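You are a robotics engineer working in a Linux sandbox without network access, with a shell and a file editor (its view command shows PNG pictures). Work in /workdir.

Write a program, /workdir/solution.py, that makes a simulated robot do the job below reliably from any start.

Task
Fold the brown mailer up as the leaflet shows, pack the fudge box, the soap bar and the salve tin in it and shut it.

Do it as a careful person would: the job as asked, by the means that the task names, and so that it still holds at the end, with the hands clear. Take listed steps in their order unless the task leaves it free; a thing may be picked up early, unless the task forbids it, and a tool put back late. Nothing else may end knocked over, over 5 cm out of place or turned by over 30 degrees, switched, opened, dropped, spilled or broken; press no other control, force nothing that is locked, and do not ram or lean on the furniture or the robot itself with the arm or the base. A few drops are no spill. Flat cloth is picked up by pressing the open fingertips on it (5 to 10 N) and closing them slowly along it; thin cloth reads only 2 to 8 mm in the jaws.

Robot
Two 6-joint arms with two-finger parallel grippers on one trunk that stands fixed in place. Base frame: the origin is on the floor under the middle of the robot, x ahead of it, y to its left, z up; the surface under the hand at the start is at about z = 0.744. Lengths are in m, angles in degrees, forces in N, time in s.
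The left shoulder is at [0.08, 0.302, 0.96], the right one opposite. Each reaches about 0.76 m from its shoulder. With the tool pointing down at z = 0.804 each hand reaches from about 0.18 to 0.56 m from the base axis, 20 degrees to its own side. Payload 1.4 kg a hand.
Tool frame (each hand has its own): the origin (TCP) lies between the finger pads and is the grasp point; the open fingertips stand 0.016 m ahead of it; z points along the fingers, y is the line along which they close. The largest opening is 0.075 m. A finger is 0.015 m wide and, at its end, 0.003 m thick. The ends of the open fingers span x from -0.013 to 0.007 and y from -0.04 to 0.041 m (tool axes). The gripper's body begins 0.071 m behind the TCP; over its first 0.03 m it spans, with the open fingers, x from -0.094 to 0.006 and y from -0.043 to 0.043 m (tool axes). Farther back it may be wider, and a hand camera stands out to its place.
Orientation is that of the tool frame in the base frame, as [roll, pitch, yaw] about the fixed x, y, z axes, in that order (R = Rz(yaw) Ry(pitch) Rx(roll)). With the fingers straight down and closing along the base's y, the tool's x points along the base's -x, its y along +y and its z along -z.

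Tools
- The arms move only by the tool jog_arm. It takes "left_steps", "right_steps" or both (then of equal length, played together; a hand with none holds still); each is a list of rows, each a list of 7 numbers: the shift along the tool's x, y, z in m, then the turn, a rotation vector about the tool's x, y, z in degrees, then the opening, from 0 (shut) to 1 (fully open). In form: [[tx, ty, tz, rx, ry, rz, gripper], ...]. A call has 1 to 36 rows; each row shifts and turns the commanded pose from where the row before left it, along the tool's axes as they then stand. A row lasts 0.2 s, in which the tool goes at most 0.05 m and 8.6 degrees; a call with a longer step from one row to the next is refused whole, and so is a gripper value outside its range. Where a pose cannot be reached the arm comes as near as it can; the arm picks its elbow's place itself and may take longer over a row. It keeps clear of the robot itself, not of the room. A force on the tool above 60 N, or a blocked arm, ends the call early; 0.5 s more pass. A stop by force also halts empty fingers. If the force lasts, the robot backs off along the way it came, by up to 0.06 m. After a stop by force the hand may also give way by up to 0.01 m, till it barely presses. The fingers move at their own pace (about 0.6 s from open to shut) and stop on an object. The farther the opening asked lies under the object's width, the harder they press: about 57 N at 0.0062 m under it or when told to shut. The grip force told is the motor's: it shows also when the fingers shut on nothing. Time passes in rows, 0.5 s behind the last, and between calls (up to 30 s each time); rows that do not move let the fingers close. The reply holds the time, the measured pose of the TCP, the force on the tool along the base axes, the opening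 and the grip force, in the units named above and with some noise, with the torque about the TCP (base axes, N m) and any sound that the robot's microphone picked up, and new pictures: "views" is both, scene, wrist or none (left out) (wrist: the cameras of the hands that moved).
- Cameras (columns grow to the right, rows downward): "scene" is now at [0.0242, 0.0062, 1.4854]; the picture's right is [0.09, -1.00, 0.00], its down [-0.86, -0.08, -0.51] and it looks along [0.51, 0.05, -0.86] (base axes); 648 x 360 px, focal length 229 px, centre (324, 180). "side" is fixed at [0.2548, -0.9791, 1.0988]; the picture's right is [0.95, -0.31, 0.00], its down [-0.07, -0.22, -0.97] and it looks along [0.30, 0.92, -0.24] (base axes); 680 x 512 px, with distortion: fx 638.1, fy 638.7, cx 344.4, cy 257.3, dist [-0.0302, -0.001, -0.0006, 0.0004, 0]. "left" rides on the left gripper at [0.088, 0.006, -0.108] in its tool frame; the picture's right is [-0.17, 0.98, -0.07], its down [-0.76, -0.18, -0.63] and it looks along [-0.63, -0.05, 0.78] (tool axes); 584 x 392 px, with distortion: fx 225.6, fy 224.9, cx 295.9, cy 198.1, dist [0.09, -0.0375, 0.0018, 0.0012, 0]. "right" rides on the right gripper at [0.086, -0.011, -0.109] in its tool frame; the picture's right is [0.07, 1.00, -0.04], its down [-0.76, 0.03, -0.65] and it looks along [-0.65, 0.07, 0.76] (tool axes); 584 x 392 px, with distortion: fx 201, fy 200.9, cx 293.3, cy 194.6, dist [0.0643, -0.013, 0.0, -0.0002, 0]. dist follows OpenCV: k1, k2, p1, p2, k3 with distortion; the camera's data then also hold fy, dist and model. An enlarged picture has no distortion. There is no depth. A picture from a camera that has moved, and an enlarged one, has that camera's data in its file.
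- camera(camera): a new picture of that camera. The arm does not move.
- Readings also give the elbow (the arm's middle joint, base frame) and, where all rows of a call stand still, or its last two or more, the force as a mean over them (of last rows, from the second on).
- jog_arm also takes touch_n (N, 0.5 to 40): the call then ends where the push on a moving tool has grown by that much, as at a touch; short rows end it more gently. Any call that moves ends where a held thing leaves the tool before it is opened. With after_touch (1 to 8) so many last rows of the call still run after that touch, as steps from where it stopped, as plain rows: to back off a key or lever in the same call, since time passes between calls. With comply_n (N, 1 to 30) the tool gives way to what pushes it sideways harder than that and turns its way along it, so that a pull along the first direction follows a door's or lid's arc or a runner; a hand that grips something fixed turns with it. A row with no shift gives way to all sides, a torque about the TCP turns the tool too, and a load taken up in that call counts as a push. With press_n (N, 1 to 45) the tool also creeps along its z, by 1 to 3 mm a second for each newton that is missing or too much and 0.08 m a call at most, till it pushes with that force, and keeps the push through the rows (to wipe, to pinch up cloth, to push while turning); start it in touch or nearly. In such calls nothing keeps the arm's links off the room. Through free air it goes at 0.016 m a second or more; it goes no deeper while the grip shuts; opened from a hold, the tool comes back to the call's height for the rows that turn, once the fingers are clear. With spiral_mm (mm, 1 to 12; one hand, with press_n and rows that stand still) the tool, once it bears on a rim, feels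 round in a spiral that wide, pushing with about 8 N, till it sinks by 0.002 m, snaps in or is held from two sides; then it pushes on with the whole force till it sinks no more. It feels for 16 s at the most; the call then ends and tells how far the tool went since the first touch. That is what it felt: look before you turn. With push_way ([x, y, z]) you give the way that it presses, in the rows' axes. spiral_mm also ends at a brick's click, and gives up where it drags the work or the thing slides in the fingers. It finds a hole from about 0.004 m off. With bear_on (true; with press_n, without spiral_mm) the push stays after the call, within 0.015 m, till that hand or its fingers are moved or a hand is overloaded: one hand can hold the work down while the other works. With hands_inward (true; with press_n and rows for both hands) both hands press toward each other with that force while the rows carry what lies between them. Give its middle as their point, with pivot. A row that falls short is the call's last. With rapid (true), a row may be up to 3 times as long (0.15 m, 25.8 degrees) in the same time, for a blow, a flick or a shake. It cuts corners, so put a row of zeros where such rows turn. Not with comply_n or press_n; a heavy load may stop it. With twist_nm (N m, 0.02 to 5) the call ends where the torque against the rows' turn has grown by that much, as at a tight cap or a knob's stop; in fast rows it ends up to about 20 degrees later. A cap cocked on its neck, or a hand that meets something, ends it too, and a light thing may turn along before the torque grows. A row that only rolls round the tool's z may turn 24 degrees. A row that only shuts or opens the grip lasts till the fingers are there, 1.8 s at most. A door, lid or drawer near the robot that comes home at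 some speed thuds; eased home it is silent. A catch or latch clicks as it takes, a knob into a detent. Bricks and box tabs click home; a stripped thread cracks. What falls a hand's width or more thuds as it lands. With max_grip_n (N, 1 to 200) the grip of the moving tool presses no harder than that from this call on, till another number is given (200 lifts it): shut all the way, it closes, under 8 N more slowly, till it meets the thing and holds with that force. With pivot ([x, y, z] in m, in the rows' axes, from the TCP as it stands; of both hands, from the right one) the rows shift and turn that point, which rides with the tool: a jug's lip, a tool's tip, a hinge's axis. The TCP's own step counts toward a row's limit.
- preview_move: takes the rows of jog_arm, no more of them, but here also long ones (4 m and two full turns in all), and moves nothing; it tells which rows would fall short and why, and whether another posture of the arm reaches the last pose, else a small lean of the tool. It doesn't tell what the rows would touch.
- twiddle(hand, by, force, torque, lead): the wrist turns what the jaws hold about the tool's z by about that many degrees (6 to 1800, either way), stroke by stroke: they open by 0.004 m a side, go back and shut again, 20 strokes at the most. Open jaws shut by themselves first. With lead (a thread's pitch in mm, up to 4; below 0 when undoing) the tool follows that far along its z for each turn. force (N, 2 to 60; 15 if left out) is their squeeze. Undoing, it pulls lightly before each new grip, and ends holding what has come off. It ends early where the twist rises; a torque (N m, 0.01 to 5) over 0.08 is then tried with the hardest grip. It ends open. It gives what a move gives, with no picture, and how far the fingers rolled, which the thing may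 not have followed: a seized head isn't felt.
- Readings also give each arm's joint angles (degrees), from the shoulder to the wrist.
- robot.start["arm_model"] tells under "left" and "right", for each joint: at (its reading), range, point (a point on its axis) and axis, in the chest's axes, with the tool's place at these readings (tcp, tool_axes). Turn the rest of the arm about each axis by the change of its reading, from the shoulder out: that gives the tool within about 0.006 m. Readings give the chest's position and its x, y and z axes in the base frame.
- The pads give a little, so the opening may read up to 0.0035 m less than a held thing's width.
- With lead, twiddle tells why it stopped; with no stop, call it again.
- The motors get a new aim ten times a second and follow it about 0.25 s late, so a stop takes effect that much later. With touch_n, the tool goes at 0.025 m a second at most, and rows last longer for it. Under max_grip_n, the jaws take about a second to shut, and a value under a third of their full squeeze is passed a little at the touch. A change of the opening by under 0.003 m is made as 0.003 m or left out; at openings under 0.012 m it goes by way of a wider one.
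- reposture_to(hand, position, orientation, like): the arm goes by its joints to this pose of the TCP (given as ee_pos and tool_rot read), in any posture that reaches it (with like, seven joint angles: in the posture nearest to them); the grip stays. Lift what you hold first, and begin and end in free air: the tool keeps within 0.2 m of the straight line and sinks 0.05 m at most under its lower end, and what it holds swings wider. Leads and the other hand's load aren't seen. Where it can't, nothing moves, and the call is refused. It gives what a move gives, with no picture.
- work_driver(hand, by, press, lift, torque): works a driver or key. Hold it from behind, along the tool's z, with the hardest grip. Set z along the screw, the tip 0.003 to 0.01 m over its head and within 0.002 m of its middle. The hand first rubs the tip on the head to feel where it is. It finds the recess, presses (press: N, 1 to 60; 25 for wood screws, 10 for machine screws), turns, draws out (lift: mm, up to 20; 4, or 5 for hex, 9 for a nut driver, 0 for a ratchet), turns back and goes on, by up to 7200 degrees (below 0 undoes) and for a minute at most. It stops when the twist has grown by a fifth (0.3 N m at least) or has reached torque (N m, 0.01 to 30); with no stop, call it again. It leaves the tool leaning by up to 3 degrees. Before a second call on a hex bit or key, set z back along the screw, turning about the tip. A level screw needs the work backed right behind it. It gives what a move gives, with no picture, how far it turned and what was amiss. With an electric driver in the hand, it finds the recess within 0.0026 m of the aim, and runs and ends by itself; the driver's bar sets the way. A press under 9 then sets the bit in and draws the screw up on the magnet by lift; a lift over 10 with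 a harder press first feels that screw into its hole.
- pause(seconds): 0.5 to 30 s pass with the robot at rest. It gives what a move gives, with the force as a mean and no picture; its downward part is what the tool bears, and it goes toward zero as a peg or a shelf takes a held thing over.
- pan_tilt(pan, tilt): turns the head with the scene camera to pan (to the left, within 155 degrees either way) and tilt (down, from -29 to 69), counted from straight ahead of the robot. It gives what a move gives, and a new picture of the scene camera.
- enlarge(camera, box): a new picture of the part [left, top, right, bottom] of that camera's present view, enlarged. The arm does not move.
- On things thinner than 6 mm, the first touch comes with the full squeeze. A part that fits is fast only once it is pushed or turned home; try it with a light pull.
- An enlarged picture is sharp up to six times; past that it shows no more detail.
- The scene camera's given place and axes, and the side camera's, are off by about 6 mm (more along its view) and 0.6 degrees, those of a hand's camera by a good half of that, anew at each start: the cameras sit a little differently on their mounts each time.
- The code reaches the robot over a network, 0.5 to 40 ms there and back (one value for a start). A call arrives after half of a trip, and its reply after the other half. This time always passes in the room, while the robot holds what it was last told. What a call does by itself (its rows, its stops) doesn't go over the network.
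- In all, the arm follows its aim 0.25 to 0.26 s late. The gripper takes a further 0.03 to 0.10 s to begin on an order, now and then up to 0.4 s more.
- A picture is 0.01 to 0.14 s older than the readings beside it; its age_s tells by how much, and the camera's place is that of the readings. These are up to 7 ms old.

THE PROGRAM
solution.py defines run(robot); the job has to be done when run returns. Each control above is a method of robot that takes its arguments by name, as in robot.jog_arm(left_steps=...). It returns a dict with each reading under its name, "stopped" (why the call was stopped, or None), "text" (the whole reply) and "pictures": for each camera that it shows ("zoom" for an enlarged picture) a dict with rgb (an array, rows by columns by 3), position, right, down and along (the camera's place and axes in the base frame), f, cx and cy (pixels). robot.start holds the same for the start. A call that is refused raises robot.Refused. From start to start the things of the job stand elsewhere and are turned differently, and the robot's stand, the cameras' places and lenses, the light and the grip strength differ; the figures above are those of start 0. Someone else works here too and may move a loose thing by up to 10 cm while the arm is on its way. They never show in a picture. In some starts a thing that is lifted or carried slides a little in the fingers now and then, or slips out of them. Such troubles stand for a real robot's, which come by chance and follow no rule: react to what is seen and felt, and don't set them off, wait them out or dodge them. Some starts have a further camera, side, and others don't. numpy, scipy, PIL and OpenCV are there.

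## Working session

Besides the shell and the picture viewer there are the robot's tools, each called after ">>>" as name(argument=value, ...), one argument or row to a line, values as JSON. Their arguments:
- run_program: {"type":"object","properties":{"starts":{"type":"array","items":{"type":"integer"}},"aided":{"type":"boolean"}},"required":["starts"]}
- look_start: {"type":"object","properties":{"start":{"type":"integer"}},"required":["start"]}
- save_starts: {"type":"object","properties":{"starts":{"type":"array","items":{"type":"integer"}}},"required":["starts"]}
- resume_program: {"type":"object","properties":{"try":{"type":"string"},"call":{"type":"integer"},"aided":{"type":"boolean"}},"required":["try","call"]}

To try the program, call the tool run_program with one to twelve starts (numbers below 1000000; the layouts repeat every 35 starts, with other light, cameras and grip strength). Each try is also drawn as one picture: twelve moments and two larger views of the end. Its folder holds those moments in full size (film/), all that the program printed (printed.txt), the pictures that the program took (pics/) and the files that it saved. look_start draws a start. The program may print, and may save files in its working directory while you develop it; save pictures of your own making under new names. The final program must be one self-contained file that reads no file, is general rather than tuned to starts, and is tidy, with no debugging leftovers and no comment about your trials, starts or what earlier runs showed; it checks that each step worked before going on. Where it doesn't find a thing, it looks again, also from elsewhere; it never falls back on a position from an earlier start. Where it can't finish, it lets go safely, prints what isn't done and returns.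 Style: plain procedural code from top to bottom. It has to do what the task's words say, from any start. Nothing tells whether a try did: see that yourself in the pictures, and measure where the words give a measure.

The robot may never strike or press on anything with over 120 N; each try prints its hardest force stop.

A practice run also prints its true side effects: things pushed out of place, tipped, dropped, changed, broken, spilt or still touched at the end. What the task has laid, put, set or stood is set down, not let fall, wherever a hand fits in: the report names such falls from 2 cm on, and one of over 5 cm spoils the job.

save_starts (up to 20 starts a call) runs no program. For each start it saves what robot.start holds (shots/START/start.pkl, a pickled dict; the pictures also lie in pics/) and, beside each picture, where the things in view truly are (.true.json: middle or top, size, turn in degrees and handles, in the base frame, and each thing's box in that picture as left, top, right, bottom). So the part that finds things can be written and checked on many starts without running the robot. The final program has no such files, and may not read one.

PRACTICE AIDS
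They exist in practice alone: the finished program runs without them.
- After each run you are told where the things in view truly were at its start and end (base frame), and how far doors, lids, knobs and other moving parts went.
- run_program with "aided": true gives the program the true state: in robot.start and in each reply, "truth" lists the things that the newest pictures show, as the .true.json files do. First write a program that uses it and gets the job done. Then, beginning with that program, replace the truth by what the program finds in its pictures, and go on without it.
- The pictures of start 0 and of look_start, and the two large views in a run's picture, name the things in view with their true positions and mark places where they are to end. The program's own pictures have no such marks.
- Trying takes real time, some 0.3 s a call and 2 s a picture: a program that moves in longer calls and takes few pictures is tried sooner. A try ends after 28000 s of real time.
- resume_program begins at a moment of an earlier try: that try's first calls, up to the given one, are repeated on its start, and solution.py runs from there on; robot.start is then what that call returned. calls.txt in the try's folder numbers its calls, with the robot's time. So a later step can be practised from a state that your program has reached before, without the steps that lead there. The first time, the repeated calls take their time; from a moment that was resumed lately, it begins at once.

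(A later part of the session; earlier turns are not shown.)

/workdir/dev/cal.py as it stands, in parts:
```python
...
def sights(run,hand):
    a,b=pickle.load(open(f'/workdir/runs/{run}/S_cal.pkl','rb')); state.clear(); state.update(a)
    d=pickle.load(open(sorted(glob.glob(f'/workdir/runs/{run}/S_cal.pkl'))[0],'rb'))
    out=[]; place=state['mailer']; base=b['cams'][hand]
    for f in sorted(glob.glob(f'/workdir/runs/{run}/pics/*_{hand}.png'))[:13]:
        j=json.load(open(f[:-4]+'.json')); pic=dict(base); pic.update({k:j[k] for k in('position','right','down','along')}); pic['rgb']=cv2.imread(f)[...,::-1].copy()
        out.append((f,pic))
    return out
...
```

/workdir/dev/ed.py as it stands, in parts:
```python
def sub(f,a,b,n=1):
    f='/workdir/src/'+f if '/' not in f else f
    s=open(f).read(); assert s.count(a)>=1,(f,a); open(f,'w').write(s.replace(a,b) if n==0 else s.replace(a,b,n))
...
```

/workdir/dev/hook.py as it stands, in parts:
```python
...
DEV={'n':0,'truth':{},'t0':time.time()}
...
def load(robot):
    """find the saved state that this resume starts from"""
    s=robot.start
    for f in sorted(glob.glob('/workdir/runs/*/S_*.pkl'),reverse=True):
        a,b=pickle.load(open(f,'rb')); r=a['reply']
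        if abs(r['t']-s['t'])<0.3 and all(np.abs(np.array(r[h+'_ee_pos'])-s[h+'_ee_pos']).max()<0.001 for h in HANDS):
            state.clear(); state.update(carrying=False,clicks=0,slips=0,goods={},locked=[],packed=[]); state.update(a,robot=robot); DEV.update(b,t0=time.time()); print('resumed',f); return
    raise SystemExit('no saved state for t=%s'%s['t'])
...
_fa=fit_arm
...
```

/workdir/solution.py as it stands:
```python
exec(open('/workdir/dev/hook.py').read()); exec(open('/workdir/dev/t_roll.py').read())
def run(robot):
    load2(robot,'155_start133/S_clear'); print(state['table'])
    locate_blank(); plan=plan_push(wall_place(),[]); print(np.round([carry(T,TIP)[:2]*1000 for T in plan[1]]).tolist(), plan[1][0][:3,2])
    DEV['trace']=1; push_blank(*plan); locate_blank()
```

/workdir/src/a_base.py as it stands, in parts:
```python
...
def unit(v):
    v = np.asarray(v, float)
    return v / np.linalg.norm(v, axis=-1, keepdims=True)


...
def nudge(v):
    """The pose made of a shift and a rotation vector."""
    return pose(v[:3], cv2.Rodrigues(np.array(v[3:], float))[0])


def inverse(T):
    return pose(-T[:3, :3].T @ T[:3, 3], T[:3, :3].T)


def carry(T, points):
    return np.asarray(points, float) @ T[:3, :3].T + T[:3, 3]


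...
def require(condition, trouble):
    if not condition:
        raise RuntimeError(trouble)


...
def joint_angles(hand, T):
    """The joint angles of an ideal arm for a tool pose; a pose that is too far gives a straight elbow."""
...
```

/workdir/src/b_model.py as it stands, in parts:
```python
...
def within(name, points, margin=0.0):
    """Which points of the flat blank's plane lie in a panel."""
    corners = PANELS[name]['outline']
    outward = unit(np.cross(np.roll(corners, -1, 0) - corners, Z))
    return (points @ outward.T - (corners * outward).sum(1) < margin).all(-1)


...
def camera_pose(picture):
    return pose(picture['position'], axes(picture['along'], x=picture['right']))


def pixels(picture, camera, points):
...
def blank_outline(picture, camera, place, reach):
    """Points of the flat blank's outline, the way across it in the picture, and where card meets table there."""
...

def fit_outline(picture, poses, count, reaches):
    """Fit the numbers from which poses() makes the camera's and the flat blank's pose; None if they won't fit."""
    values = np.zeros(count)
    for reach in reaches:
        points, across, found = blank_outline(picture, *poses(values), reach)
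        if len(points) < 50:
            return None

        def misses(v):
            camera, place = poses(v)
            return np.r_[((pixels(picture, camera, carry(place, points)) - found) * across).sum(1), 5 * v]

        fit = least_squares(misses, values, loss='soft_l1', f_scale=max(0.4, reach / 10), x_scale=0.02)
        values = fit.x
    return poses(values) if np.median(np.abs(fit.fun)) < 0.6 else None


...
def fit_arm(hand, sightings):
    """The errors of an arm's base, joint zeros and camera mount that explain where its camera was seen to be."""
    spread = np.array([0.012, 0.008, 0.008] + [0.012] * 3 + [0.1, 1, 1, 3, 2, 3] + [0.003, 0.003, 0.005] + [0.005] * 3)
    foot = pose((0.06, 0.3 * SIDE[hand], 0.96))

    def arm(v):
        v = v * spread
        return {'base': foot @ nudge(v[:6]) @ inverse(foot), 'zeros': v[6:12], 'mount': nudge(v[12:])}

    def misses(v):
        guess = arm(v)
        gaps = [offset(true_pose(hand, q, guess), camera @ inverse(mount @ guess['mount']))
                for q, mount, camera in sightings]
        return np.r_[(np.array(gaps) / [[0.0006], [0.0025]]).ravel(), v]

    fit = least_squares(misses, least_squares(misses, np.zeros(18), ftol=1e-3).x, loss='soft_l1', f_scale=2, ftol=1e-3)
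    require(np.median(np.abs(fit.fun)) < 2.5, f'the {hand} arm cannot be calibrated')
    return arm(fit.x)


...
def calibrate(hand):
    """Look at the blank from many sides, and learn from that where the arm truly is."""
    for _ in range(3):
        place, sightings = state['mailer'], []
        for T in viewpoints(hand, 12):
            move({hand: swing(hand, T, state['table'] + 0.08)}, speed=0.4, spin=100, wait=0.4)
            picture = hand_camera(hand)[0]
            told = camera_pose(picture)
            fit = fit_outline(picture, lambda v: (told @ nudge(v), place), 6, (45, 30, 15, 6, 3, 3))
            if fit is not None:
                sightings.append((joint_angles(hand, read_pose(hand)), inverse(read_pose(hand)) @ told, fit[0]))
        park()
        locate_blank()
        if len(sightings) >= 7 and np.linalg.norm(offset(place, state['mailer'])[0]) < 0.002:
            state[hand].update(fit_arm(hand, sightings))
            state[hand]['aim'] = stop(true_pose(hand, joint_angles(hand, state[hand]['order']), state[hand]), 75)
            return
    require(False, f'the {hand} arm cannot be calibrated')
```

```bash
cd /workdir && cat dev/hook.py dev/t_roll.py dev/cal.py
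```

```text
# dev harness: exec'd by the dev solution.py
import glob,pickle,time,os,traceback
for _f in sorted(glob.glob('/workdir/src/*.py')): exec(compile(open(_f).read(),_f,'exec'))
np.set_printoptions(precision=4,suppress=True,linewidth=170,legacy='1.25')
DEV={'n':0,'truth':{},'t0':time.time()}
_call=call
def short(n): return n.replace('brown mailer ','').replace('brown mailer','floor').replace('lid wing','wing').replace('tuck flap','tuck')
def call(name,**kw):
    r=_call(name,**kw); DEV['n']+=1; DEV['last']=r
    DEV['truth'].update({short(t['name']):t for t in r.get('truth') or []})
    if name in('jog_arm','pause'):
        odd=[l for l in r['text'].split('\n') if not l.startswith(('stops so far','t:','left_','right_','chest','head','left joints','right joints'))]
        if odd or r['stopped']: print(DEV['n'],'NOTE',str(odd)[:230],r['stopped'])
    return r
def true_folds(): return {k:v['now'] for k,v in DEV['truth'].items() if 'now' in v}
def abbr(d): return ' '.join(''.join(w[0] for w in k.split())+f'={v:.0f}' for k,v in d.items() if abs(v)>0.9)
def truth(tag=''):
    call('camera',camera='scene'); b=DEV['truth'].get('floor')
    print(DEV['n'],tag,f"t={state['reply']['t']:.0f}",(b['centre'],b['yaw'],b['tilt']) if b else '',abbr(true_folds()))
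def where(hand,tag=''):
    a=state[hand]['aim']; T=tool_pose(hand); Mi=inverse(state['mailer']); r=state['reply']
    p=carry(Mi@T,a['part'])*1000
    print(DEV['n'],tag,hand,'at',np.round(p,1),'err',np.round(p-carry(Mi@a['pose'],a['part'])*1000,1),'F',np.round(-Mi[:3,:3]@r.get(hand+'_mean force',r[hand+'_force']),1),'gap',round(opening(hand)*1000,1),'q',np.round(true_angles(hand,T)))
def side(point=(0,0,40),radius=0.16,cam='side'):
    pic=DEV['cams'].get(cam) if cam=='side' else state['scene']
    if pic is None: return
    P=carry(state['mailer'],mm(*point)); C=camera_pose(pic); size=np.array(pic['rgb'].shape[1::-1])
    half=size*np.clip(pic['f']*radius/carry(inverse(C),P)[2]/size[1],1/12,1/2); m=np.clip(pixels(pic,C,P),half,size-half)
    return call('enlarge',camera=cam,box=[int(round(v)) for v in (*(m-half),*(m+half))])
def save(tag):
    pickle.dump(({k:v for k,v in state.items() if k!='robot'},DEV),open(f"S_{tag}.pkl",'wb')); print('SAVED',tag,'at call',DEV['n'],f"t={state['reply']['t']:.0f} real={time.time()-DEV['t0']:.0f}")
def load(robot):
    """find the saved state that this resume starts from"""
    s=robot.start
    for f in sorted(glob.glob('/workdir/runs/*/S_*.pkl'),reverse=True):
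        a,b=pickle.load(open(f,'rb')); r=a['reply']
        if abs(r['t']-s['t'])<0.3 and all(np.abs(np.array(r[h+'_ee_pos'])-s[h+'_ee_pos']).max()<0.001 for h in HANDS):
            state.clear(); state.update(carrying=False,clicks=0,slips=0,goods={},locked=[],packed=[]); state.update(a,robot=robot); DEV.update(b,t0=time.time()); print('resumed',f); return
    raise SystemExit('no saved state for t=%s'%s['t'])
def begin(robot):
    DEV['cams']=robot.start['pictures']; _take(robot)
def mark(tag):
    call('pause',seconds=0.5); save(tag)
_lb=locate_blank
def locate_blank():
    _lb(); M=state['mailer']; print(DEV['n'],'blank',np.round(M[:2,3]*1000),round(heading(M[:,0]),1),end=' | ')
_fa=fit_arm
def fit_arm(hand,s):
    a=_fa(hand,s); e=np.array([np.concatenate(offset(true_pose(hand,q,a),c@inverse(m@a['mount']))) for q,m,c in s]); print(hand,len(s),'rms',np.round(e.std(0)[:3]*1000,1)); return a
_mv=move
def move(paths,*a,**k):
    r=_mv(paths,*a,**k)
    if DEV.get('trace'):
        for h in paths:
            if DEV['trace'] in (1,h): where(h)
    return r
def eye(hand,part,radius=0.012):
    pic=DEV['cams'][hand]; mount=DEV.setdefault('mount'+hand,None)
    if mount is None:
        pic=call('camera',camera=hand)['pictures'][hand]; mount=DEV['mount'+hand]=inverse(read_pose(hand))@camera_pose(pic)
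    size=np.array(pic['rgb'].shape[1::-1]); half=size*np.clip(pic['f']*radius/carry(inverse(mount),part)[2]/size[1],1/16,1/2); m=np.clip(pixels(pic,mount,part),half,size-half)
    return call('enlarge',camera=hand,box=[int(round(v)) for v in (*(m-half),*(m+half))])
def true_place():
    """mailer pose from the true middles of the flat panels (truth frame)"""
    call('camera',camera='scene'); T=DEV['truth']; fo=true_folds(); P=panel_poses(np.eye(4),fo); seen=[short(t['name']) for t in DEV['last']['truth']]
    a=[];b=[]
    for n in seen:
        if n in PANELS:
            o=PANELS[n]['outline']; c=(o.min(0)+o.max(0))/2
            a.append(carry(P[n],c)); b.append(T[n]['centre'])
    a=np.array(a);b=np.array(b); A=a-a.mean(0);B=b-b.mean(0); yaw=np.degrees(np.arctan2((A[:,0]*B[:,1]-A[:,1]*B[:,0]).sum(),(A[:,:2]*B[:,:2]).sum()))
    R=turn(Z,yaw); return pose(b.mean(0)-R@a.mean(0),R)
def cheat():
    T=true_place()
    if 'world' not in DEV: DEV['world']=state['mailer']@inverse(T)
    M=DEV['world']@T; M[2,3]=state['table']; d=inverse(state['mailer'])@M; state['mailer']=M; state['folds']={**dict.fromkeys(PANELS,0.0),**true_folds()}
    print(DEV['n'],f"t={state['reply']['t']:.0f} cheat: moved",np.round(d[:2,3]*1000,1),round(heading(d[:,0]),1),abbr(state['folds']))
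def some(*keys):
    if 'side' in DEV['cams']: call('camera',camera='side')
    call('camera',camera='scene'); f=true_folds(); print('    ',' '.join(''.join(w[0] for w in k.split())+f'={v:.0f}' for k,v in f.items() if any(q in k for q in keys)))
def look(h): where(h); side((ACROSS[h]*90,0,80),0.14); some(h,'t wall','k wall','lid')
def look2(h): where(h); side((0,0,110),0.17); some('lid','tuck','wing','k wall')
def wrapf(name,after):
    f=globals()[name]
    def g(*a,**k):
        r=f(*a,**k); after(r,*a,**k); return r
    globals()[name]=g
def _item(it): return None if it is None else (it['name'],np.round(it['pose'][:2,3]*1000),round(heading(it['pose'][:,0])),np.round(it['size']*1000),round(it['doubt'],1))
def now(): return f"{DEV['n']} t={state['reply']['t']:.0f}"
wrapf('see_item',lambda r,*a,**k: print(now(),'see',a[0],_item(r)))
wrapf('pick_up',lambda r,*a,**k: print(now(),'pick',a[0],r and (r[0],round(opening(r[0])*1000,1))))
wrapf('set_down',lambda r,*a,**k: print(now(),'set',r,np.round(a[1][:2,3]*1000)))
wrapf('plan_push',lambda r,*a,**k: print(now(),'push',r and (r[0],np.round(state['expected'][:2,3]*1000),round(heading(state['expected'][:,0]),1))))
_observe=observe; _fm=fit_mailer
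def fit_mailer(pic,cam,*e):
    DEV['view']=(pic,cam); r=_fm(pic,cam,*e); DEV['match']=r[2]; return r
def observe(expected):
    import inspect
    tag=inspect.stack()[1].function; prior=(state['mailer'].copy(),dict(state['folds']))
    try: _observe(expected)
    finally:
        d=inverse(prior[0])@state['mailer']; f=state['folds']; pic,cam=DEV.pop('view'); M,tf,seen=state['mailer'],f,[]
        line=f"{tag} {now()} moved {d[0,3]*1000:.0f},{d[1,3]*1000:.0f},{heading(d[:,0]):.1f} "+abbr({k:v for k,v in f.items() if k in expected or abs(v-prior[1][k])>3})+(f" match {DEV['match']:.2f}" if DEV['match']<0.985 else '')
        if DEV['truth']:
            T=true_place(); seen=[short(t['name']) for t in DEV['last']['truth']]
            M=DEV.setdefault('world',state['mailer']@inverse(T))@T; M[2,3]=state['table']; e=inverse(M)@state['mailer']; tf={**f,**true_folds()}
            line+=f" | err {e[0,3]*1000:.1f},{e[1,3]*1000:.1f},{heading(e[:,0]):.1f} true "+' '.join(''.join(w[0] for w in k.split())+f'={tf[k]:.0f}' for k in f if k in seen and abs(f[k]-tf[k])>3)
        print(line)
        pickle.dump(dict(tag=tag,pic=pic,cam=cam,prior=prior,expected=expected,mailer=M,folds=tf,seen=seen,truth=DEV['truth'],world=DEV.get('world'),
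            state={k:v for k,v in state.items() if k not in('robot','inside','room','scene')}),open(f"V_{DEV['n']:03d}_{tag}.pkl",'wb'))
def goods():
    if not DEV['truth']: return
    T=true_place()
    print('   goods',[(n.split()[0],np.round(carry(inverse(T),t['centre'])*1000).astype(int).tolist(),round(wrap(t['yaw']-heading(T[:,0]))),t['tilt']) for n,t in DEV['truth'].items() if n in GOODS])
def inbox():
    v=close_up(on(0,0,30),0.11); goods(); print('   seen',{n[:5]:v.T.astype(int).tolist() for n,v in state['packed'].items()}); pickle.dump((v,state['mailer'],state['goods'],DEV['truth'],DEV.get('world')),open(f"B_{DEV['n']}.pkl",'wb'))
def quiet():
    for n in ('look','look2','where','some'): globals()[n]=lambda *a,**k:None
def F(n): return state['folds'].get(n,0)
STAGES='cal clear laid front back ears box packed wings shut'.split()
_run=run; _STEPS=STEPS; _take=take_over
import builtins
def tolog():
    def p(*a,**k):
        with open('log.txt','a') as f: builtins.print(*a,**k,file=f)
        if a and a[0]=='FAILED': builtins.print(*a,**k)
    globals()['print']=p
def flow(robot,a='cal',b='shut',src=None):
    tolog()
    def stage(tag,f):
        def g():
            try: f()
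            except Exception as e:
                print('FAILED',tag,now(),repr(e),[f'{f.name}:{f.lineno}' for f in traceback.extract_tb(e.__traceback__)][1:-1]); raise
            if tag=='laid' and DEV['truth']: DEV['world']=state['mailer']@inverse(true_place())
            if tag=='shut' and DEV['truth']: some('lid','tuck','t wall','k wall','top')
            mark(tag)
        return g
    globals()['STEPS']=[(stage(t,f) if STAGES.index(a)<=i<=STAGES.index(b) else (lambda:None),w) for i,(t,(f,w)) in enumerate(zip(STAGES,_STEPS))]
    globals()['take_over']=begin if a=='cal' else load if src is None else lambda r:load2(r,src)
    _run(robot)
def load2(robot,f,keep=False):
    a,b=pickle.load(open('/workdir/runs/'+f+'.pkl','rb')); state.clear(); state.update(a,robot=robot,slips=0); DEV.update(b,t0=time.time()); call('pause',seconds=0.5)
    for h in HANDS*(not keep): settle(h)
def slow(n=2):
    global work
    _w=work
    def work(hand,path,**o):
        for i in range(0,len(path),n):
            _w(hand,path[i:i+n],**(o if i+n>=len(path) else {k:v for k,v in o.items() if k!='wait'})); brief(hand)
    return _w
def brief(hand):
    a=state[hand]['aim']; fr=inverse(crease_frame(hand+' outer wall',0)); R=a['pose'][:3,:3]
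    p=1000*carry(fr@tool_pose(hand),pad(R,way(-ACROSS[hand],0,0),1000*opening(hand))); e=1000*fr[:3,:3]@lag(hand); g=1000*opening(hand)
    call('camera',camera='scene'); call('camera',camera=hand); f=true_folds()
    print(DEV['n'],f"{p[0]:.0f},{p[2]:.0f} lag {e[0]:.0f},{e[2]:.0f} g{g:.0f}",*[f"{f[hand+' '+k]:.0f}" for k in ('outer wall','wall top','inner wall')],end=' | ')
def t_roll(robot,src,hand='left'):
    global work
    load2(robot,src); look=globals()["look"]=lambda h:None; hold_front(OTHER[hand]); raise_side(hand); w=slow(); roll_side(hand); print(); latch_side(hand); print()
def t_sides(robot,src):
    load2(robot,src); globals()['look']=brief; fold_sides()
def t_sides(robot,src):
    load2(robot,src); globals()['look']=brief; globals()['some']=lambda *a:None
    try: fold_sides()
    except RuntimeError as e: print('FAILED',e)
def fine(hand,tag=''):
    a=state[hand]['aim']; Mi=inverse(state['mailer']); T=Mi@tool_pose(hand); r=state['reply']
    F=-Mi[:3,:3]@r.get(hand+'_mean force',r[hand+'_force'])
    call('camera',camera='scene'); call('camera',camera=hand); f=true_folds(); o,t,i=[f[hand+' '+k] for k in ('outer wall','wall top','inner wall')]
    tab=polar(65,o)+polar(6.9,o+t)+polar(65.8,o+t+i)+(98.3,0,1.5)
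    print(DEV['n'],tag,'tip',np.round(1000*carry(T,TIP)),f"pitch {np.degrees(np.arctan2(T[1,2],-T[2,2])):.0f} tilt {ACROSS[hand]*np.degrees(np.arcsin(T[0,2])):.0f} g{1000*opening(hand):.1f}/{r[hand+"_grasp_force"]:.0f} F",np.round(F),f"{o:.1f} {t:.1f} {i:.1f} tab {tab[0]:.1f},{tab[2]:.1f}")
look=brief
def right_side(robot,src):
    load2(robot,src); state['locked']+=[n for n in JOINTS if 'left' in n and 'wing' not in n]; state['folds'].update(dict.fromkeys(state['locked'],90)); observe(folds_of('ear','k wall'))
def load3(robot,run,stage,n):
    """resume right after the observe that ended at call n"""
    a,b=pickle.load(open(f'/workdir/runs/{run}/S_{stage}.pkl','rb')); state.clear(); state.update(a,robot=robot); DEV.update(b,t0=time.time(),n=n)
    state.update(pickle.load(open(glob.glob(f'/workdir/runs/{run}/V_{n+1:03d}_*')[0],'rb'))['state'])
exec(open('/workdir/dev/hook.py').read())
import json,sys
def sights(run,hand):
    a,b=pickle.load(open(f'/workdir/runs/{run}/S_cal.pkl','rb')); state.clear(); state.update(a)
    d=pickle.load(open(sorted(glob.glob(f'/workdir/runs/{run}/S_cal.pkl'))[0],'rb'))
    out=[]; place=state['mailer']; base=b['cams'][hand]
    for f in sorted(glob.glob(f'/workdir/runs/{run}/pics/*_{hand}.png'))[:13]:
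        j=json.load(open(f[:-4]+'.json')); pic=dict(base); pic.update({k:j[k] for k in('position','right','down','along')}); pic['rgb']=cv2.imread(f)[...,::-1].copy()
        out.append((f,pic))
    return out
if __name__=='__main__':
    o=sights('155_start133','left'); print([os.path.basename(f)[:3] for f,_ in o]); print(json.load(open(o[1][0][:-4]+'.json')).keys())
    ims=[]; place=state['mailer']
    for f,p in o[:13]:
        if '/000_' in f: continue
        told=camera_pose(p); fit=fit_outline(p,lambda v:(told@nudge(v),place),6,(45,30,15,6,3,3))
        im=p['rgb'][...,::-1].copy()
        if fit:
            pts,ac,found=blank_outline(p,*fit,3); r=((pixels(p,fit[0],carry(place,pts))-found)*ac).sum(1)
            print(len(pts),np.percentile(np.abs(r),(50,80,90)).round(2),(offset(told,fit[0])[0]*1000).round(),np.degrees(offset(told,fit[0])[1]).round(1))
            for q in pixels(p,fit[0],carry(place,EDGE_POINTS)): cv2.circle(im,tuple(np.clip(q,-9,999).astype(int)),1,(0,255,0),-1)
        ims.append(cv2.resize(im,None,fx=0.7,fy=0.7))
    cv2.imwrite('/workdir/pics/m.png',np.vstack([np.hstack(ims[i:i+4]) for i in (0,4,8)]))
```

```bash
cd /workdir && nproc && cat > dev/cal8.py <<'E'
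exec(open('/workdir/dev/cal.py').read().split("if __name__")[0])
from multiprocessing import Pool
def one(a):
    run,hand=a
    try: o=sights(run,hand)
    except Exception as e: return run,hand,[]
    place=state['mailer']; res=[]
    for f,p in o[:13]:
        if '/000_' in f: continue
        told=camera_pose(p); fit=fit_outline(p,lambda v:(told@nudge(v),place),6,(45,30,15,6,3,3))
        if fit:
            pts,ac,found=blank_outline(p,*fit,3); r=((pixels(p,fit[0],carry(place,pts))-found)*ac).sum(1)
            P=pixels(p,fit[0],carry(place,EDGE_POINTS)); free = ~np.any([within(name, EDGE_POINTS + 0.008 * EDGE_OUTWARD) for name in PANELS], 0)
            vis=free&(P>5).all(1)&(P<(579,387)).all(1)&(unit(carry(place,EDGE_POINTS)-fit[0][:3,3])@fit[0][:3,2]>cos(54))
            res.append((len(pts),round(len(pts)/vis.sum(),2),np.percentile(np.abs(r),80).round(2)))
        else: res.append(None)
    return run,hand,res
if __name__=='__main__':
    runs=[os.path.basename(d) for d in sorted(glob.glob('/workdir/runs/155_*')+glob.glob('/workdir/runs/149_*'))]
    with Pool(4) as P:
        for run,hand,res in P.imap(one,[(r,h) for r in runs for h in HANDS]):
            g=[r for r in res if r]
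            print(run,hand,len(res),'none',len(res)-len(g),'odd',[r for r in g if r[0]<150 or r[1]<0.75 or r[2]>0.4],'min share',min([r[1] for r in g if r[2]<=0.4],default=0))
E
time python3 dev/cal8.py
```

```text
2
149_start104 left 12 none 0 odd [(221, 0.73, 0.34), (237, 0.72, 0.3), (183, 0.67, 0.35), (123, 0.75, 0.26), (191, 0.65, 0.3), (243, 0.75, 0.5), (154, 0.66, 0.57), (175, 0.69, 0.33), (236, 0.72, 0.32), (133, 0.79, 0.29)] min share 0.65
149_start104 right 12 none 0 odd [(139, 0.9, 0.31), (121, 0.6, 0.38), (121, 0.76, 0.38), (168, 0.74, 0.31), (143, 0.71, 0.26), (119, 0.78, 0.29), (109, 0.75, 0.25)] min share 0.6
149_start119 left 12 none 0 odd [(121, 0.64, 0.27), (186, 0.74, 0.36), (203, 0.7, 0.3), (168, 0.62, 0.32), (182, 0.8, 0.41), (162, 0.61, 0.51), (150, 0.66, 0.66), (139, 0.57, 0.45), (123, 0.59, 0.7)] min share 0.62
149_start119 right 12 none 0 odd [(96, 0.56, 0.3), (155, 0.6, 0.24), (165, 0.64, 0.31), (147, 0.73, 0.26), (146, 0.89, 0.25), (146, 0.81, 0.24), (167, 0.61, 0.36), (188, 0.7, 0.28), (183, 0.56, 0.3)] min share 0.56
149_start122 left 12 none 0 odd [(183, 0.66, 0.41), (138, 0.91, 0.31), (210, 0.79, 0.41), (94, 0.62, 0.25), (138, 0.85, 0.23)] min share 0.62
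149_start122 right 12 none 0 odd [(231, 0.7, 0.46), (213, 0.84, 0.41)] min share 0.82
149_start123 left 12 none 0 odd [] min share 0.76
149_start123 right 12 none 0 odd [(127, 0.65, 0.39), (168, 0.66, 0.33), (215, 0.65, 0.31), (182, 0.61, 0.22), (214, 0.65, 0.33)] min share 0.61
149_start124 left 12 none 0 odd [(143, 0.73, 0.29), (224, 0.74, 0.35), (211, 0.67, 0.3), (187, 0.82, 0.52), (184, 0.7, 0.4), (153, 0.89, 0.48), (162, 0.62, 0.47)] min share 0.67
149_start124 right 12 none 0 odd [(160, 0.7, 0.27), (140, 0.83, 0.31), (144, 0.73, 0.48), (129, 0.7, 0.32), (129, 0.86, 0.18)] min share 0.7
149_start125 left 12 none 0 odd [(216, 0.66, 0.23), (191, 0.82, 0.43), (147, 0.9, 0.2)] min share 0.66
149_start125 right 12 none 0 odd [(98, 0.56, 0.38), (186, 0.67, 0.35), (198, 0.74, 0.3)] min share 0.56
149_start127 left 12 none 0 odd [(159, 0.67, 0.36), (139, 0.54, 0.46), (162, 0.67, 0.38), (109, 0.7, 0.29), (76, 0.47, 0.51), (111, 0.57, 0.3), (106, 0.5, 0.4), (144, 0.54, 0.45), (132, 0.66, 0.34)] min share 0.5
149_start127 right 12 none 0 odd [(182, 0.6, 0.5), (135, 0.58, 0.28), (122, 0.6, 0.34), (186, 0.74, 0.27), (166, 0.69, 0.28), (124, 0.81, 0.24), (126, 0.58, 0.3), (164, 0.64, 0.4), (161, 0.63, 0.53), (159, 0.68, 0.28)] min share 0.58
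149_start128 left 12 none 0 odd [(227, 0.77, 0.47), (178, 0.59, 0.38), (265, 0.84, 0.41), (162, 0.79, 0.51), (283, 0.86, 0.43), (148, 0.79, 0.25)] min share 0.59
149_start128 right 12 none 0 odd [(138, 0.76, 0.23), (148, 0.73, 0.3), (200, 0.66, 0.36), (149, 0.8, 0.2), (166, 0.73, 0.29)] min share 0.66
149_start129 left 12 none 0 odd [(171, 0.82, 0.52), (138, 0.78, 0.24), (155, 0.69, 0.3), (145, 0.56, 0.4), (207, 0.77, 0.55), (181, 0.84, 0.61)] min share 0.56
149_start129 right 12 none 0 odd [(154, 0.7, 0.31), (144, 0.83, 0.22), (168, 0.66, 0.25), (115, 0.75, 0.19), (139, 0.82, 0.36)] min share 0.66
149_start161 left 12 none 0 odd [(150, 0.7, 0.21), (214, 0.71, 0.33), (181, 0.7, 0.31), (142, 0.84, 0.24), (141, 0.65, 0.34), (244, 0.74, 0.3), (148, 0.71, 0.29)] min share 0.65
149_start161 right 12 none 0 odd [(155, 0.58, 0.35), (157, 0.66, 0.19), (145, 0.78, 0.36), (203, 0.83, 0.46), (108, 0.68, 0.25), (171, 0.74, 0.26), (215, 0.73, 0.25), (147, 0.91, 0.2), (147, 0.9, 0.33), (128, 0.64, 0.25)] min share 0.58
149_start78 left 12 none 0 odd [(108, 0.72, 0.16), (177, 0.7, 0.33), (136, 0.75, 0.24), (121, 0.81, 0.32), (109, 0.65, 0.18), (122, 0.75, 0.29), (146, 0.88, 0.38), (135, 0.85, 0.19), (159, 0.71, 0.47), (199, 0.6, 0.28), (133, 0.91, 0.23)] min share 0.6
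149_start78 right 12 none 0 odd [(179, 0.73, 0.35), (209, 0.67, 0.25), (133, 0.92, 0.3), (140, 0.84, 0.24), (139, 0.96, 0.32), (197, 0.73, 0.53)] min share 0.67
149_start96 left 12 none 0 odd [(214, 0.73, 0.44), (214, 0.7, 0.35)] min share 0.7
149_start96 right 12 none 0 odd [(169, 0.6, 0.27), (141, 0.84, 0.23), (139, 0.86, 0.23)] min share 0.6
155_start130 left 12 none 0 odd [(175, 0.74, 0.19), (194, 0.67, 0.3), (195, 0.74, 0.2), (189, 0.72, 0.33)] min share 0.67
155_start130 right 12 none 0 odd [(189, 0.57, 0.38), (115, 0.68, 0.23), (143, 0.85, 0.32), (150, 0.73, 0.31), (146, 0.88, 0.4)] min share 0.57
155_start131 left 12 none 0 odd [(192, 0.68, 0.42), (189, 0.65, 0.37), (189, 0.74, 0.22), (196, 0.7, 0.42)] min share 0.65
155_start131 right 12 none 0 odd [(130, 0.85, 0.25), (154, 0.53, 0.24), (117, 0.68, 0.22)] min share 0.53
155_start133 left 12 none 1 odd [(177, 0.6, 0.16), (191, 0.58, 0.15), (193, 0.59, 0.25), (118, 0.79, 2.82), (211, 0.64, 0.24), (225, 0.68, 0.2), (191, 0.58, 0.17), (186, 0.57, 0.23), (77, 0.6, 1.16)] min share 0.57
155_start133 right 12 none 0 odd [(82, 0.43, 0.25), (82, 0.53, 0.22), (181, 0.55, 0.32), (102, 0.61, 0.19), (87, 0.48, 0.22), (164, 0.74, 0.24), (114, 0.62, 0.31), (145, 0.92, 0.3), (176, 0.6, 0.29), (158, 0.68, 0.24), (152, 0.56, 0.24), (129, 0.42, 0.29)] min share 0.42
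155_start134 left 12 none 1 odd [(199, 0.94, 0.48)] min share 0.75
155_start134 right 12 none 0 odd [(216, 0.66, 0.28), (207, 0.63, 0.35)] min share 0.63
155_start135 left 12 none 0 odd [(207, 0.82, 0.44), (216, 0.66, 0.26)] min share 0.66
155_start135 right 12 none 0 odd [(218, 0.74, 0.3), (192, 0.61, 0.47), (217, 0.72, 0.25), (242, 0.74, 0.3)] min share 0.72
155_start136 left 12 none 0 odd [(188, 0.8, 0.64), (156, 0.72, 0.43), (119, 0.67, 0.32), (228, 0.69, 0.42)] min share 0.67
155_start136 right 12 none 0 odd [(196, 0.61, 0.42), (221, 0.67, 0.33), (142, 0.84, 0.28), (217, 0.68, 0.25)] min share 0.67
155_start137 left 12 none 0 odd [] min share 0.77
155_start137 right 12 none 0 odd [(152, 0.61, 0.39), (196, 0.74, 0.28), (215, 0.81, 0.49)] min share 0.61
155_start138 left 12 none 0 odd [(145, 0.73, 0.17), (243, 0.74, 0.38), (188, 0.74, 0.34), (164, 0.69, 0.26), (187, 0.73, 0.23)] min share 0.69
155_start138 right 12 none 0 odd [(111, 0.62, 0.23), (125, 0.46, 0.4), (168, 0.73, 0.29), (136, 0.65, 0.23), (170, 0.69, 0.33)] min share 0.46
155_start139 left 12 none 0 odd [(213, 0.71, 0.33), (185, 0.73, 0.51), (244, 0.81, 0.44), (132, 0.78, 0.29), (133, 0.79, 0.31), (171, 0.7, 0.35)] min share 0.7
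155_start139 right 12 none 0 odd [(228, 0.86, 0.45), (166, 0.72, 0.41), (195, 0.67, 0.5), (192, 0.81, 0.66), (243, 0.74, 0.47), (126, 0.76, 0.58), (219, 0.78, 0.46)] min share 0.78
155_start140 left 12 none 0 odd [(161, 0.58, 0.42), (136, 0.55, 0.49), (193, 0.72, 0.33), (150, 0.72, 0.3), (126, 0.86, 0.27), (166, 0.69, 0.28), (142, 0.75, 0.45), (155, 0.58, 0.37), (146, 0.76, 0.29), (170, 0.52, 1.97)] min share 0.58
155_start140 right 12 none 0 odd [(161, 0.67, 0.34), (227, 0.69, 0.29), (237, 0.72, 0.28), (192, 0.58, 0.35), (116, 0.97, 0.18), (232, 0.71, 0.32), (213, 0.76, 0.41), (173, 0.69, 0.42)] min share 0.58
155_start141 left 12 none 0 odd [(207, 0.63, 0.24)] min share 0.63
155_start141 right 12 none 0 odd [(143, 0.69, 0.46), (183, 0.67, 0.28), (139, 0.8, 0.24), (183, 0.61, 0.28), (221, 0.67, 0.37)] min share 0.61
155_start142 left 12 none 0 odd [(135, 0.62, 0.45), (103, 0.67, 0.36), (142, 0.97, 0.3), (178, 0.54, 0.5), (165, 0.58, 0.41), (123, 0.77, 0.36), (169, 0.73, 0.23), (109, 0.64, 0.37), (132, 0.84, 0.25), (196, 0.6, 0.31), (187, 0.57, 0.33)] min share 0.57
155_start142 right 12 none 0 odd [(163, 0.71, 0.19), (232, 0.71, 0.22), (206, 0.63, 0.23), (194, 0.59, 0.32), (218, 0.66, 0.28), (223, 0.68, 0.26), (145, 0.92, 0.27), (230, 0.71, 0.21), (203, 0.62, 0.32)] min share 0.59
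real	0m17.843s
user	0m33.560s
sys	0m1.030s
```

```bash
cd /workdir && cat src/e_walls.py
```

```text
# ---------------------------------------------------------------- folding

CREASE = 1.15   # the moment that folds a crease, N m for each metre of it


def way(x, y, z):
    """A direction in the mailer's frame, as one in the room."""
    return state['mailer'][:3, :3] @ (x, y, z)


def leaning(across, along, camera):
    """Tool axes: the fingers point down, but by so many degrees toward the mailer's x and y."""
    return axes(way(sin(across), cos(across) * sin(along), -cos(across) * cos(along)), x=way(*camera, 0))


def crease_frame(name, along):
    """A frame on a crease of the floor: x points along the flat flap, away from the floor, and z up."""
    panel = PANELS[name]
    return state['mailer'] @ pose(panel['crease'] + np.abs(panel['axis']) * along / 1000, axes(Z, y=-panel['axis']))


def polar(radius, angle, behind=0.0):
    """In a crease's frame, the point so far out on a flap that is folded by the angle, and so far behind it."""
    return np.array([radius * cos(angle) + behind * sin(angle), 0, radius * sin(angle) - behind * cos(angle)])


def backed(T, far):
    """A tool pose, drawn back along the fingers by so many mm."""
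    return T @ pose(mm(0, 0, -far))


def press_on(hand, T, newtons, gap=0, floor=85):
    """Hold the mailer down with the fingertips. Far from the shoulder they lean out, so that the elbow stays bent."""
    tip = carry(T, TIP)
    for _ in range(12):
        if true_angles(hand, T)[2] < 42:
            T = about(tip, np.cross(tip - (0.06, 0.3 * SIDE[hand], 0), Z), 1) @ T
    travel({hand: backed(T, floor / -T[2, 2])}, floor=floor, gap=gap)
    move({hand: [stop(backed(T, 12)), stop(backed(T, 3)), stop(T), stop(T, force=4 * T[:3, 2]),
                 stop(T, force=3 * T[:3, 2] - 4 * Z), stop(T, force=-newtons * Z)]}, speed=0.15)


def let_go(*hands):
    """Hands stop pressing, draw back till they are higher than the walls, and stand by."""
    paths = {}
    for hand in hands:
        aim, back = state[hand]['aim'], backed(state[hand]['aim']['pose'], 90)
        low = max(0, 85 - 1000 * (carry(back, TIP)[2] - state['table']))
        paths[hand] = [dict(aim, force=0.15 * aim['force']), stop(aim['pose']), stop(back), stop(raised(back, low))]
    move(paths, speed=0.15)
    stand_by(*hands)


def work(hand, path, **options):
    """One hand goes through its stops while the other, which holds the mailer, braces as far as its friction allows."""
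    hold = state[OTHER[hand]]['aim']
    pushes = np.array([s['force'] for s in path]) * (1, 1, 0)
    shares = np.minimum(0.75, 0.28 * abs(hold['force'][2]) / (np.linalg.norm(pushes, axis=1, keepdims=True) + 0.01))
    return move({hand: path, OTHER[hand]: [dict(hold, force=hold['force'] * Z - push) for push in shares * pushes]}, **options)


def felt(hand):
    """Where the working part of a hand is, with the links bent by the force that it exerts."""
    aim, q = state[hand]['aim'], true_angles(hand, tool_pose(hand))
    frames = links(hand, q)
    bent = FLEX * np.degrees(torques(hand, frames, carry(frames[-1], aim['part']), aim['force']) / STIFFNESS)
    return carry(state[hand]['base'] @ links(hand, q - bent)[-1], aim['part'])


def lag(hand):
    """The way from where the working part of a hand is to where it should be."""
    return carry(state[hand]['aim']['pose'], state[hand]['aim']['part']) - felt(hand)


def steer(hand, path, size):
    """Work along a path a few stops at a time, and each time push by as much more as the hand lags."""
    extra = np.zeros(3)
    for i in range(0, len(path), size):
        work(hand, [dict(s, force=s['force'] + extra) for s in path[i:i + size]])
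        extra = np.clip(extra + 110 * lag(hand), -4, 4)


def pad(R, toward, gap):
    """The end of the pad of that finger which lies toward a direction."""
    return TIP + mm(0, np.sign(R[:, 1] @ toward) * gap / 2, 0)


def pushed_to(hand, frame):
    """The angle of a flap that the hand is pushing, and how many mm from its crease."""
    x, _, z = carry(inverse(frame), felt(hand))
    return np.degrees(np.arctan2(z, x)), 1000 * np.hypot(x, z)


def lift_flap(hand, flap, top, tool):
    """Start a flat flap's fold: a fingertip is pushed against its cut edge and takes it along by friction."""
    frame, length = flap['frame'], flap['reach'](0)
    need = 1000 * flap['moment'] / length

    def touch(place, force=(0, 0, 0), angle=0):
        R = tool(angle)
        part = pad(R, frame[:3, 0], 75)
        return stop(tool_at(carry(frame, mm(*place)), R, part), 75, frame[:3, :3] @ force, part)

    def arc(angle, along, across, tilt):
        return touch(polar(length, angle, 1.5), polar(-along, min(angle, 1.2 * top + 5), -across), tilt)

    above = touch((length + 16, 0, 50))
    travel({hand: above['pose']}, floor=50, gap=75)
    for push in 2.5 + need * np.array([2, 2.6, 3.2, 2.3]):
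        move({hand: [above] + [touch((length + 16, 0, z)) for z in (12, 5, 1, -3, -6)]}, speed=0.1)
        work(hand, [touch((length + 16 - 6 * f, 0, -1.5), (-f, 0, -4)) for f in (1, 2)]
             + [touch((length, 0, -1.5), (-f, 0, -5)) for f in np.linspace(3, push, 5)]
             + [arc(a, push, need * a / 9, a) for a in (0, 5)])
        aim, reached, radius = 5, 0, pushed_to(hand, frame)[1]
        while reached < top - 5 and aim < top + 35 and radius > length - 15:
            steps = np.arange(1.2 * (top - reached), 0, -7)[::-1]
            work(hand, [arc(aim + a, push, need, reached + 0.7 * a) for a in steps], wait=0.6)
            aim, (reached, radius) = aim + steps[-1], pushed_to(hand, frame)
            where(hand, f'{aim:.0f} {reached:.0f}')
        if reached < top + 30:
            work(hand, [arc(aim - u * (aim - 0.6 * reached), push * (1 - u), need * (1 - u), top) for u in (0.25, 0.5, 0.75, 1)]
                 + [touch(polar(length, 0.6 * reached, 1.5) + (15, 0, 0), angle=top)])
            return True
        work(hand, [stop(raised(tool_pose(hand), 40))])
    return False


def push_flap(flap, angle, load=1.0, clear=0.0):
    """The stop at which shut fingers, reaching behind a flap's edge, hold it folded by the angle."""
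    frame, depth, R = flap['frame'], flap['depth'], flap['tool'](angle)
    tilt = np.degrees(np.arctan2(-R[:, 2] @ frame[:3, 0], -R[2, 2]))
    up = depth if angle + tilt < 98 else 0
    part = pad(R, -frame[:3, 0], 4 + 0.3 * up) - mm(0, 0, up)
    radius = flap['reach'](angle) - depth + up
    need = load * 1000 * flap['moment'] / radius
    slant = max(85 - angle - tilt, np.interp(angle, (95, 120, 145, 165), (0, 22, 22, 3)))
    return dict(stop(tool_at(carry(frame, mm(*polar(radius, angle, 1.5) + clear * X)), R, part), 0,
                frame[:3, :3] @ polar(-need * sin(slant) / cos(slant), angle, -need), part), folds={flap['name']: angle})


def scoop_flap(hand, flap, top, now=12):
    """Shut fingers go down beside a flap that stands off the table, get under its edge and push it over."""
    low = max(np.degrees((flap['depth'] + 1.5) / flap['reach'](0)), now - 15, 3)
    beside = push_flap(flap, low, 0, 21)
    move({hand: [stop(raised(beside['pose'], 38))]})
    set_gap(hand, 0)
    move({hand: [stop(raised(beside['pose'], 8)), beside, beside, push_flap(flap, low, 0)]})
    work(hand, [push_flap(flap, a, np.clip((a - now + 12) / 30, 0, 1)) for a in np.arange(top, low, -6)[::-1]])


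def crush_wall(hand, wall, top):
    """Press a wall down to an angle and keep it there a while, so that it springs back no farther than upright."""
    load, kept = 2.4, 0
    work(hand, [push_flap(wall, a, np.interp(a, (134, 150), (1.1, load))) for a in np.linspace(136, top, 6)])
    for _ in range(20):
        short = top - pushed_to(hand, wall['frame'])[0]
        load, kept = np.clip(load + np.clip(0.15 * short, -1, 0.6), 1.5, 8.5), kept + (short < 2.5)
        if kept <= 5:
            work(hand, [push_flap(wall, top, load)], wait=0.4)
    some('front','back','lid','tuck')
    work(hand, [push_flap({**wall, 'reach': lambda a: wall['reach'](top)}, a, np.interp(a, (90, 135, 160), (0, 0.6, 2)))
                for a in range(top - 5, 62, -5)])


def fold_front_wall():
    for _ in range(5):
        now = state['folds']['front wall']
        if now > 84:
            return
        wall = {'name': 'front wall', 'frame': crease_frame('front wall', 20), 'moment': 0.25, 'depth': 14,
                'reach': lambda a: 64.6, 'tool': lambda a: leaning(0, np.interp(a, (90, 150), (30, 15)), (-1, 0))}
        press_on('left', tool_at(on(10, 30, 3), leaning(0, -45, (-1, 0))), 26)
        travel({'right': tool_at(on(20, -120, 70), wall['tool'](0))}, floor=60)
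        if now > 11 or lift_flap('right', wall, 42, lambda a: leaning(0, np.clip(a, 6, 30), (-1, 0))):
            some('front wall')
            scoop_flap('right', wall, 130, max(now, 12))
            crush_wall('right', wall, 156)
        let_go(*HANDS)
        observe({'front wall': 93, 'left front ear': -40, 'right front ear': -40})
    require(False, 'the front wall does not stay up')


def raise_back_wall():
    """Flat fingers get under the tuck flap, bring the lid and the back wall up by it, and slide down to the wall."""
    frame = crease_frame('back wall', 0)
    x, _, z = 1000 * carry(inverse(frame) @ panel_poses(state['mailer'], state['folds'])['tuck'], mm(0, 296.7, 1.5))
    edge, now = np.hypot(x, z), state['folds']['back wall']
    track = ((0, edge + 20), (1, edge - 8), (4, edge - 14), (9, edge - 24), (14, edge - 36), (20, edge - 43),
             (32, edge - 38), (90, edge - 38), (110, 160), (122, 110), (133, 54))
    wall = {'name': 'back wall', 'frame': frame, 'moment': 0.24, 'depth': 0, 'reach': lambda a: np.interp(a, *zip(*track)),
            'tool': lambda a: leaning(np.interp(a, (0, 40, 100, 135), (15, 35, 35, 8)),
                                      -np.interp(a, (1, 10, 30, 128, 150), (48, 58, 58, 22, 15)), (-1, 0))}
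    angles = [a for a in (1, 4, 9, 14, *range(20, 99, 6), *range(103, 134, 3)) if a > now - 14]
    first = push_flap(wall, angles[0], 0, 28)
    travel({'left': pose(way(0, 0.002 * max(0, now - 10), 0.04)) @ first['pose']}, floor=45)
    set_gap('left', 0)
    work('left', [first, first] + [push_flap(wall, a, np.clip((a - now) / 40, 0, 1)) for a in angles])
    crush_wall('left', wall, 155)


def fold_back_wall():
    for _ in range(6):
        if state['folds']['back wall'] > 84:
            return
        if astray(wall_place()) > 2.5:
            shift_mailer(wall_place())
        folds = state['folds']
        if 4 * folds['back wall'] + 3 * folds['lid'] + folds['tuck'] < 14:
            press_on('right', tool_at(on(10, 150, 3), leaning(5, 40, (-1, 0))), 26, floor=90)
            lift_flap('left', {'frame': crease_frame('tuck', 0), 'reach': lambda a: 58.1, 'moment': 0.25}, 42,
                      lambda a: leaning(0, -np.clip(a, 6, 30), (-1, 0)))
            lift_off(*HANDS)
            stand_by(*HANDS)
            observe({'tuck': 20})
        press_on('right', tool_at(on(209, -15, 3), leaning(4, 23, (-0.18, -1))), 30, gap=38, floor=90)
        raise_back_wall()
        let_go(*HANDS)
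        observe({'back wall': 90, 'left back ear': -20, 'right back ear': -20, 'lid': -2})
    require(False, 'the back wall does not stay up')


def shift_mailer(goal):
    """Take the mailer by its front wall and slide it to a pose. The side that overhangs the table is tipped up."""
    grip = panel_poses(np.eye(4), state['folds'])['front wall'] @ tool_at(mm(25, -103, 1.5), axes(Y, x=-X))
    tipped = about(mm(236, 0, 0), Y, 4) @ grip
    travel({'right': backed(state['mailer'] @ grip, 50)}, floor=90, gap=30)
    move({'right': [stop(state['mailer'] @ grip)]}, speed=0.1)
    set_gap('right', 0, max_grip_n=40)
    move({'right': [stop(between(state['mailer'], goal, u) @ tipped) for u in np.linspace(0, 1, 6)] + [stop(goal @ grip)]},
         speed=0.1, spin=30)
    set_gap('right', 30, max_grip_n=200)
    move({'right': [stop(backed(goal @ grip, 50))]}, speed=0.1)
    state['mailer'] = goal
    stand_by('right')
    observe(folds_of('ear'))


def behind(name, spot, angle, newtons, R, clear=0):
    """The stop at which shut fingertips, behind a spot of a flap, hold it folded by the angle."""
    P = panel_poses(state['mailer'], {**state['folds'], name: angle})[name]
    return dict(stop(tool_at(carry(P, mm(*spot, -3 - clear)), R), 0, newtons * P[:3, 2]), folds={name: angle})


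def from_side(hand, forward, lean, roll):
    """Tool axes that lean out to the hand's side of the mailer, swung toward its front and rolled about the fingers."""
    out = way(ACROSS[hand] * cos(forward), -sin(forward), 0)
    z = -out * sin(lean) - Z * cos(lean)
    return turn(z, ACROSS[hand] * roll) @ axes(z, x=out)


def fold_ear(hand, end, top):
    s, name = ACROSS[hand], f'{hand} {end} ear'
    spot, now = (s * 140, ALONG[end] * 74), state['folds'][name]
    now = now if now > 50 else -abs(now)
    stances = {'front': ((-20, 60, -3), (55, 46, 45), (64, 57, 3)), 'back': ((8, 16, 47), (55, 55, 52), (90, 87, 97))}[end]

    def at(angle, newtons=0.0, clear=0):
        return behind(name, spot, angle, newtons, from_side(hand, *[np.interp(angle, (-45, 45, 140), v) for v in stances]), clear)

    first, last = at(now, clear=27), at(55)
    outside = pose(way(s * 0.045, 0, 0.01))
    travel({hand: pose(way(s * 0.04, 0, 0.04)) @ first['pose']}, floor=65, gap=0)
    work(hand, [stop(pose(way(s * 0.02, 0, 0.01)) @ first['pose']), first]
         + [at(a, 1.7 * min(1, (a - now) / 40)) for a in np.linspace(now, top, 18)], wait=4)
    some(hand + ' ' + end, 't wall', 'k wall')
    work(hand, [at(a) for a in np.linspace(top - 10, 55, 7)]
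         + [stop(outside @ last['pose']), stop(raised(outside @ last['pose'], 50))])
```

```bash
cd /workdir && cat dev/ed.py && python3 - <<'E'
exec(open('/workdir/dev/ed.py').read())
sub('b_model.py','''def fit_outline(picture, poses, count, reaches):''','''def fit_outline(picture, poses, count, reaches, share=0.6):''')
sub('b_model.py','''    return poses(values) if np.median(np.abs(fit.fun)) < 0.6 else None''','''    return poses(values) if np.mean(np.abs(fit.fun) < 0.85) > share else None''')
sub('b_model.py','''6, (45, 30, 15, 6, 3, 3))''','''6, (45, 30, 15, 6, 3, 3), share=0.8)''')
sub('b_model.py','''    require(np.median(np.abs(fit.fun)) < 2.5, f'the {hand} arm cannot be calibrated')
    return arm(fit.x)''','''    off = np.linalg.norm(fit.fun[:-18].reshape(-1, 6), axis=1)
    DEV['off']=off
    if off.max() < 14:
        return arm(fit.x)
    require(len(sightings) > 7, f'the {hand} arm cannot be calibrated')
    return fit_arm(hand, [sighting for i, sighting in enumerate(sightings) if i != off.argmax()])''')
E
cat > dev/cal9.py <<'E'
exec(open('/workdir/dev/cal.py').read().split("if __name__")[0])
from multiprocessing import Pool
fit_arm=_fa
def one(a):
    run,hand=a
    o=sights(run,hand); place=state['mailer']; res=[]
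    b=pickle.load(open(f'/workdir/runs/{run}/S_cal.pkl','rb'))[1]
    st=run.split('start')[1]
    txt=open(f'/workdir/runs/{run}/calls.txt').read()
    mount=MOUNT[run,hand]
    for f,p in o[:13]:
        if '/000_' in f: continue
        told=camera_pose(p); fit=fit_outline(p,lambda v:(told@nudge(v),place),6,(45,30,15,6,3,3),share=SH)
        if fit: res.append((joint_angles(hand,told@inverse(mount)),mount,fit[0]))
    arm=_fa(hand,res)
    return run,hand,len(res),np.sort(DEV['off'])[::-1].round().astype(int),arm['zeros'].round(1)
E
ls runs/155_start133 | head -30; head -5 runs/155_start133/calls.txt; ls runs/155_start133/pics | head; cat runs/155_start133/pics/$(ls runs/155_start133/pics | grep left.json | head -1)
```

```text
def sub(f,a,b,n=1):
    f='/workdir/src/'+f if '/' not in f else f
    s=open(f).read(); assert s.count(a)>=1,(f,a); open(f,'w').write(s.replace(a,b) if n==0 else s.replace(a,b,n))
def redef(f,text):
    """replace top-level functions by name (append before the following def if new)"""
    import re
    f='/workdir/src/'+f; s=open(f).read(); parts=re.split(r'\n\n\n(?=def )',text.strip('\n')); pending=''
    for p in parts:
        name=re.match(r'def (\w+)',p).group(1); m=re.search(r'^def '+name+r'\(.*?(?=\n\n\n|\n\Z)',s,re.S|re.M)
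        if m: s=s[:m.start()]+pending+p+s[m.end():]; pending=''
        else: pending+=p+'\n\n\n'
    if pending: s+='\n\n'+pending.rstrip('\n')+'\n'
    open(f,'w').write(s)
def drop(f,name):
    import re
    f='/workdir/src/'+f; s=open(f).read(); m=re.search(r'\n\n^def '+name+r'\(.*?\n(?=\n\n|\Z)',s,re.S|re.M); open(f,'w').write(s[:m.start()]+s[m.end():])
S_cal.pkl
S_clear.pkl
calls.txt
film
film.png
log.txt
pics
printed.txt
solution.py
1 1.3 s reposture_to
2 2.0 s reposture_to
3 3.7 s jog_arm
4 5.0 s pan_tilt
5 5.3 s enlarge
000_left.json
000_left.png
000_right.json
000_right.png
000_scene.json
000_scene.png
000_side.json
000_side.png
004_scene.json
004_scene.png
{"position": [0.2211, 0.4112, 1.0785], "right": [0.1019, 0.9948, -0.0032], "down": [0.8406, -0.0844, 0.5352], "along": [0.5321, -0.0572, -0.8448], "f": 161.8, "cx": 299.8, "cy": 199.7, "fy": 161.6, "dist": [0.0619, -0.0066, 0.0012, -0.0008, 0], "model": "radial", "age_s": 0.044}
```

```bash
cd /workdir && ls shots | tr '\n' ' '; grep -h rms runs/155_*/log.txt | sed 's/.*| //' | tr '\n' ';'
```

```text
0 1 10 11 12 126 13 14 15 16 17 18 19 2 20 21 22 23 24 25 26 27 28 29 3 30 31 32 33 34 35 36 37 38 39 4 40 41 42 43 44 45 49 5 56 6 62 63 66 68 7 8 9 91 97 left 12 rms [1.1 0.7 0.5];right 12 rms [0.7 0.7 0.6];left 12 rms [0.6 0.9 0.4];right 12 rms [0.7 1.  0.7];left 11 rms [8.5 5.1 9.8];right 12 rms [0.9 1.  0.4];left 11 rms [0.7 0.8 0.5];right 12 rms [0.5 0.6 0.5];left 12 rms [0.7 0.8 0.5];right 12 rms [0.9 0.6 1. ];left 12 rms [1.3 0.7 0.8];right 12 rms [1.  1.  0.6];left 12 rms [0.4 0.8 0.6];right 12 rms [0.6 0.8 0.4];left 12 rms [0.6 0.8 0.4];right 12 rms [0.3 0.9 0.6];left 12 rms [0.8 0.9 0.5];right 12 rms [0.5 0.7 0.4];left 12 rms [7.  3.8 3.2];right 12 rms [1.5 0.9 1.1];left 12 rms [0.8 0.7 0.6];right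 12 rms [0.6 0.7 0.4];left 12 rms [1.3 1.1 0.8];right 12 rms [0.7 0.8 0.8];
```

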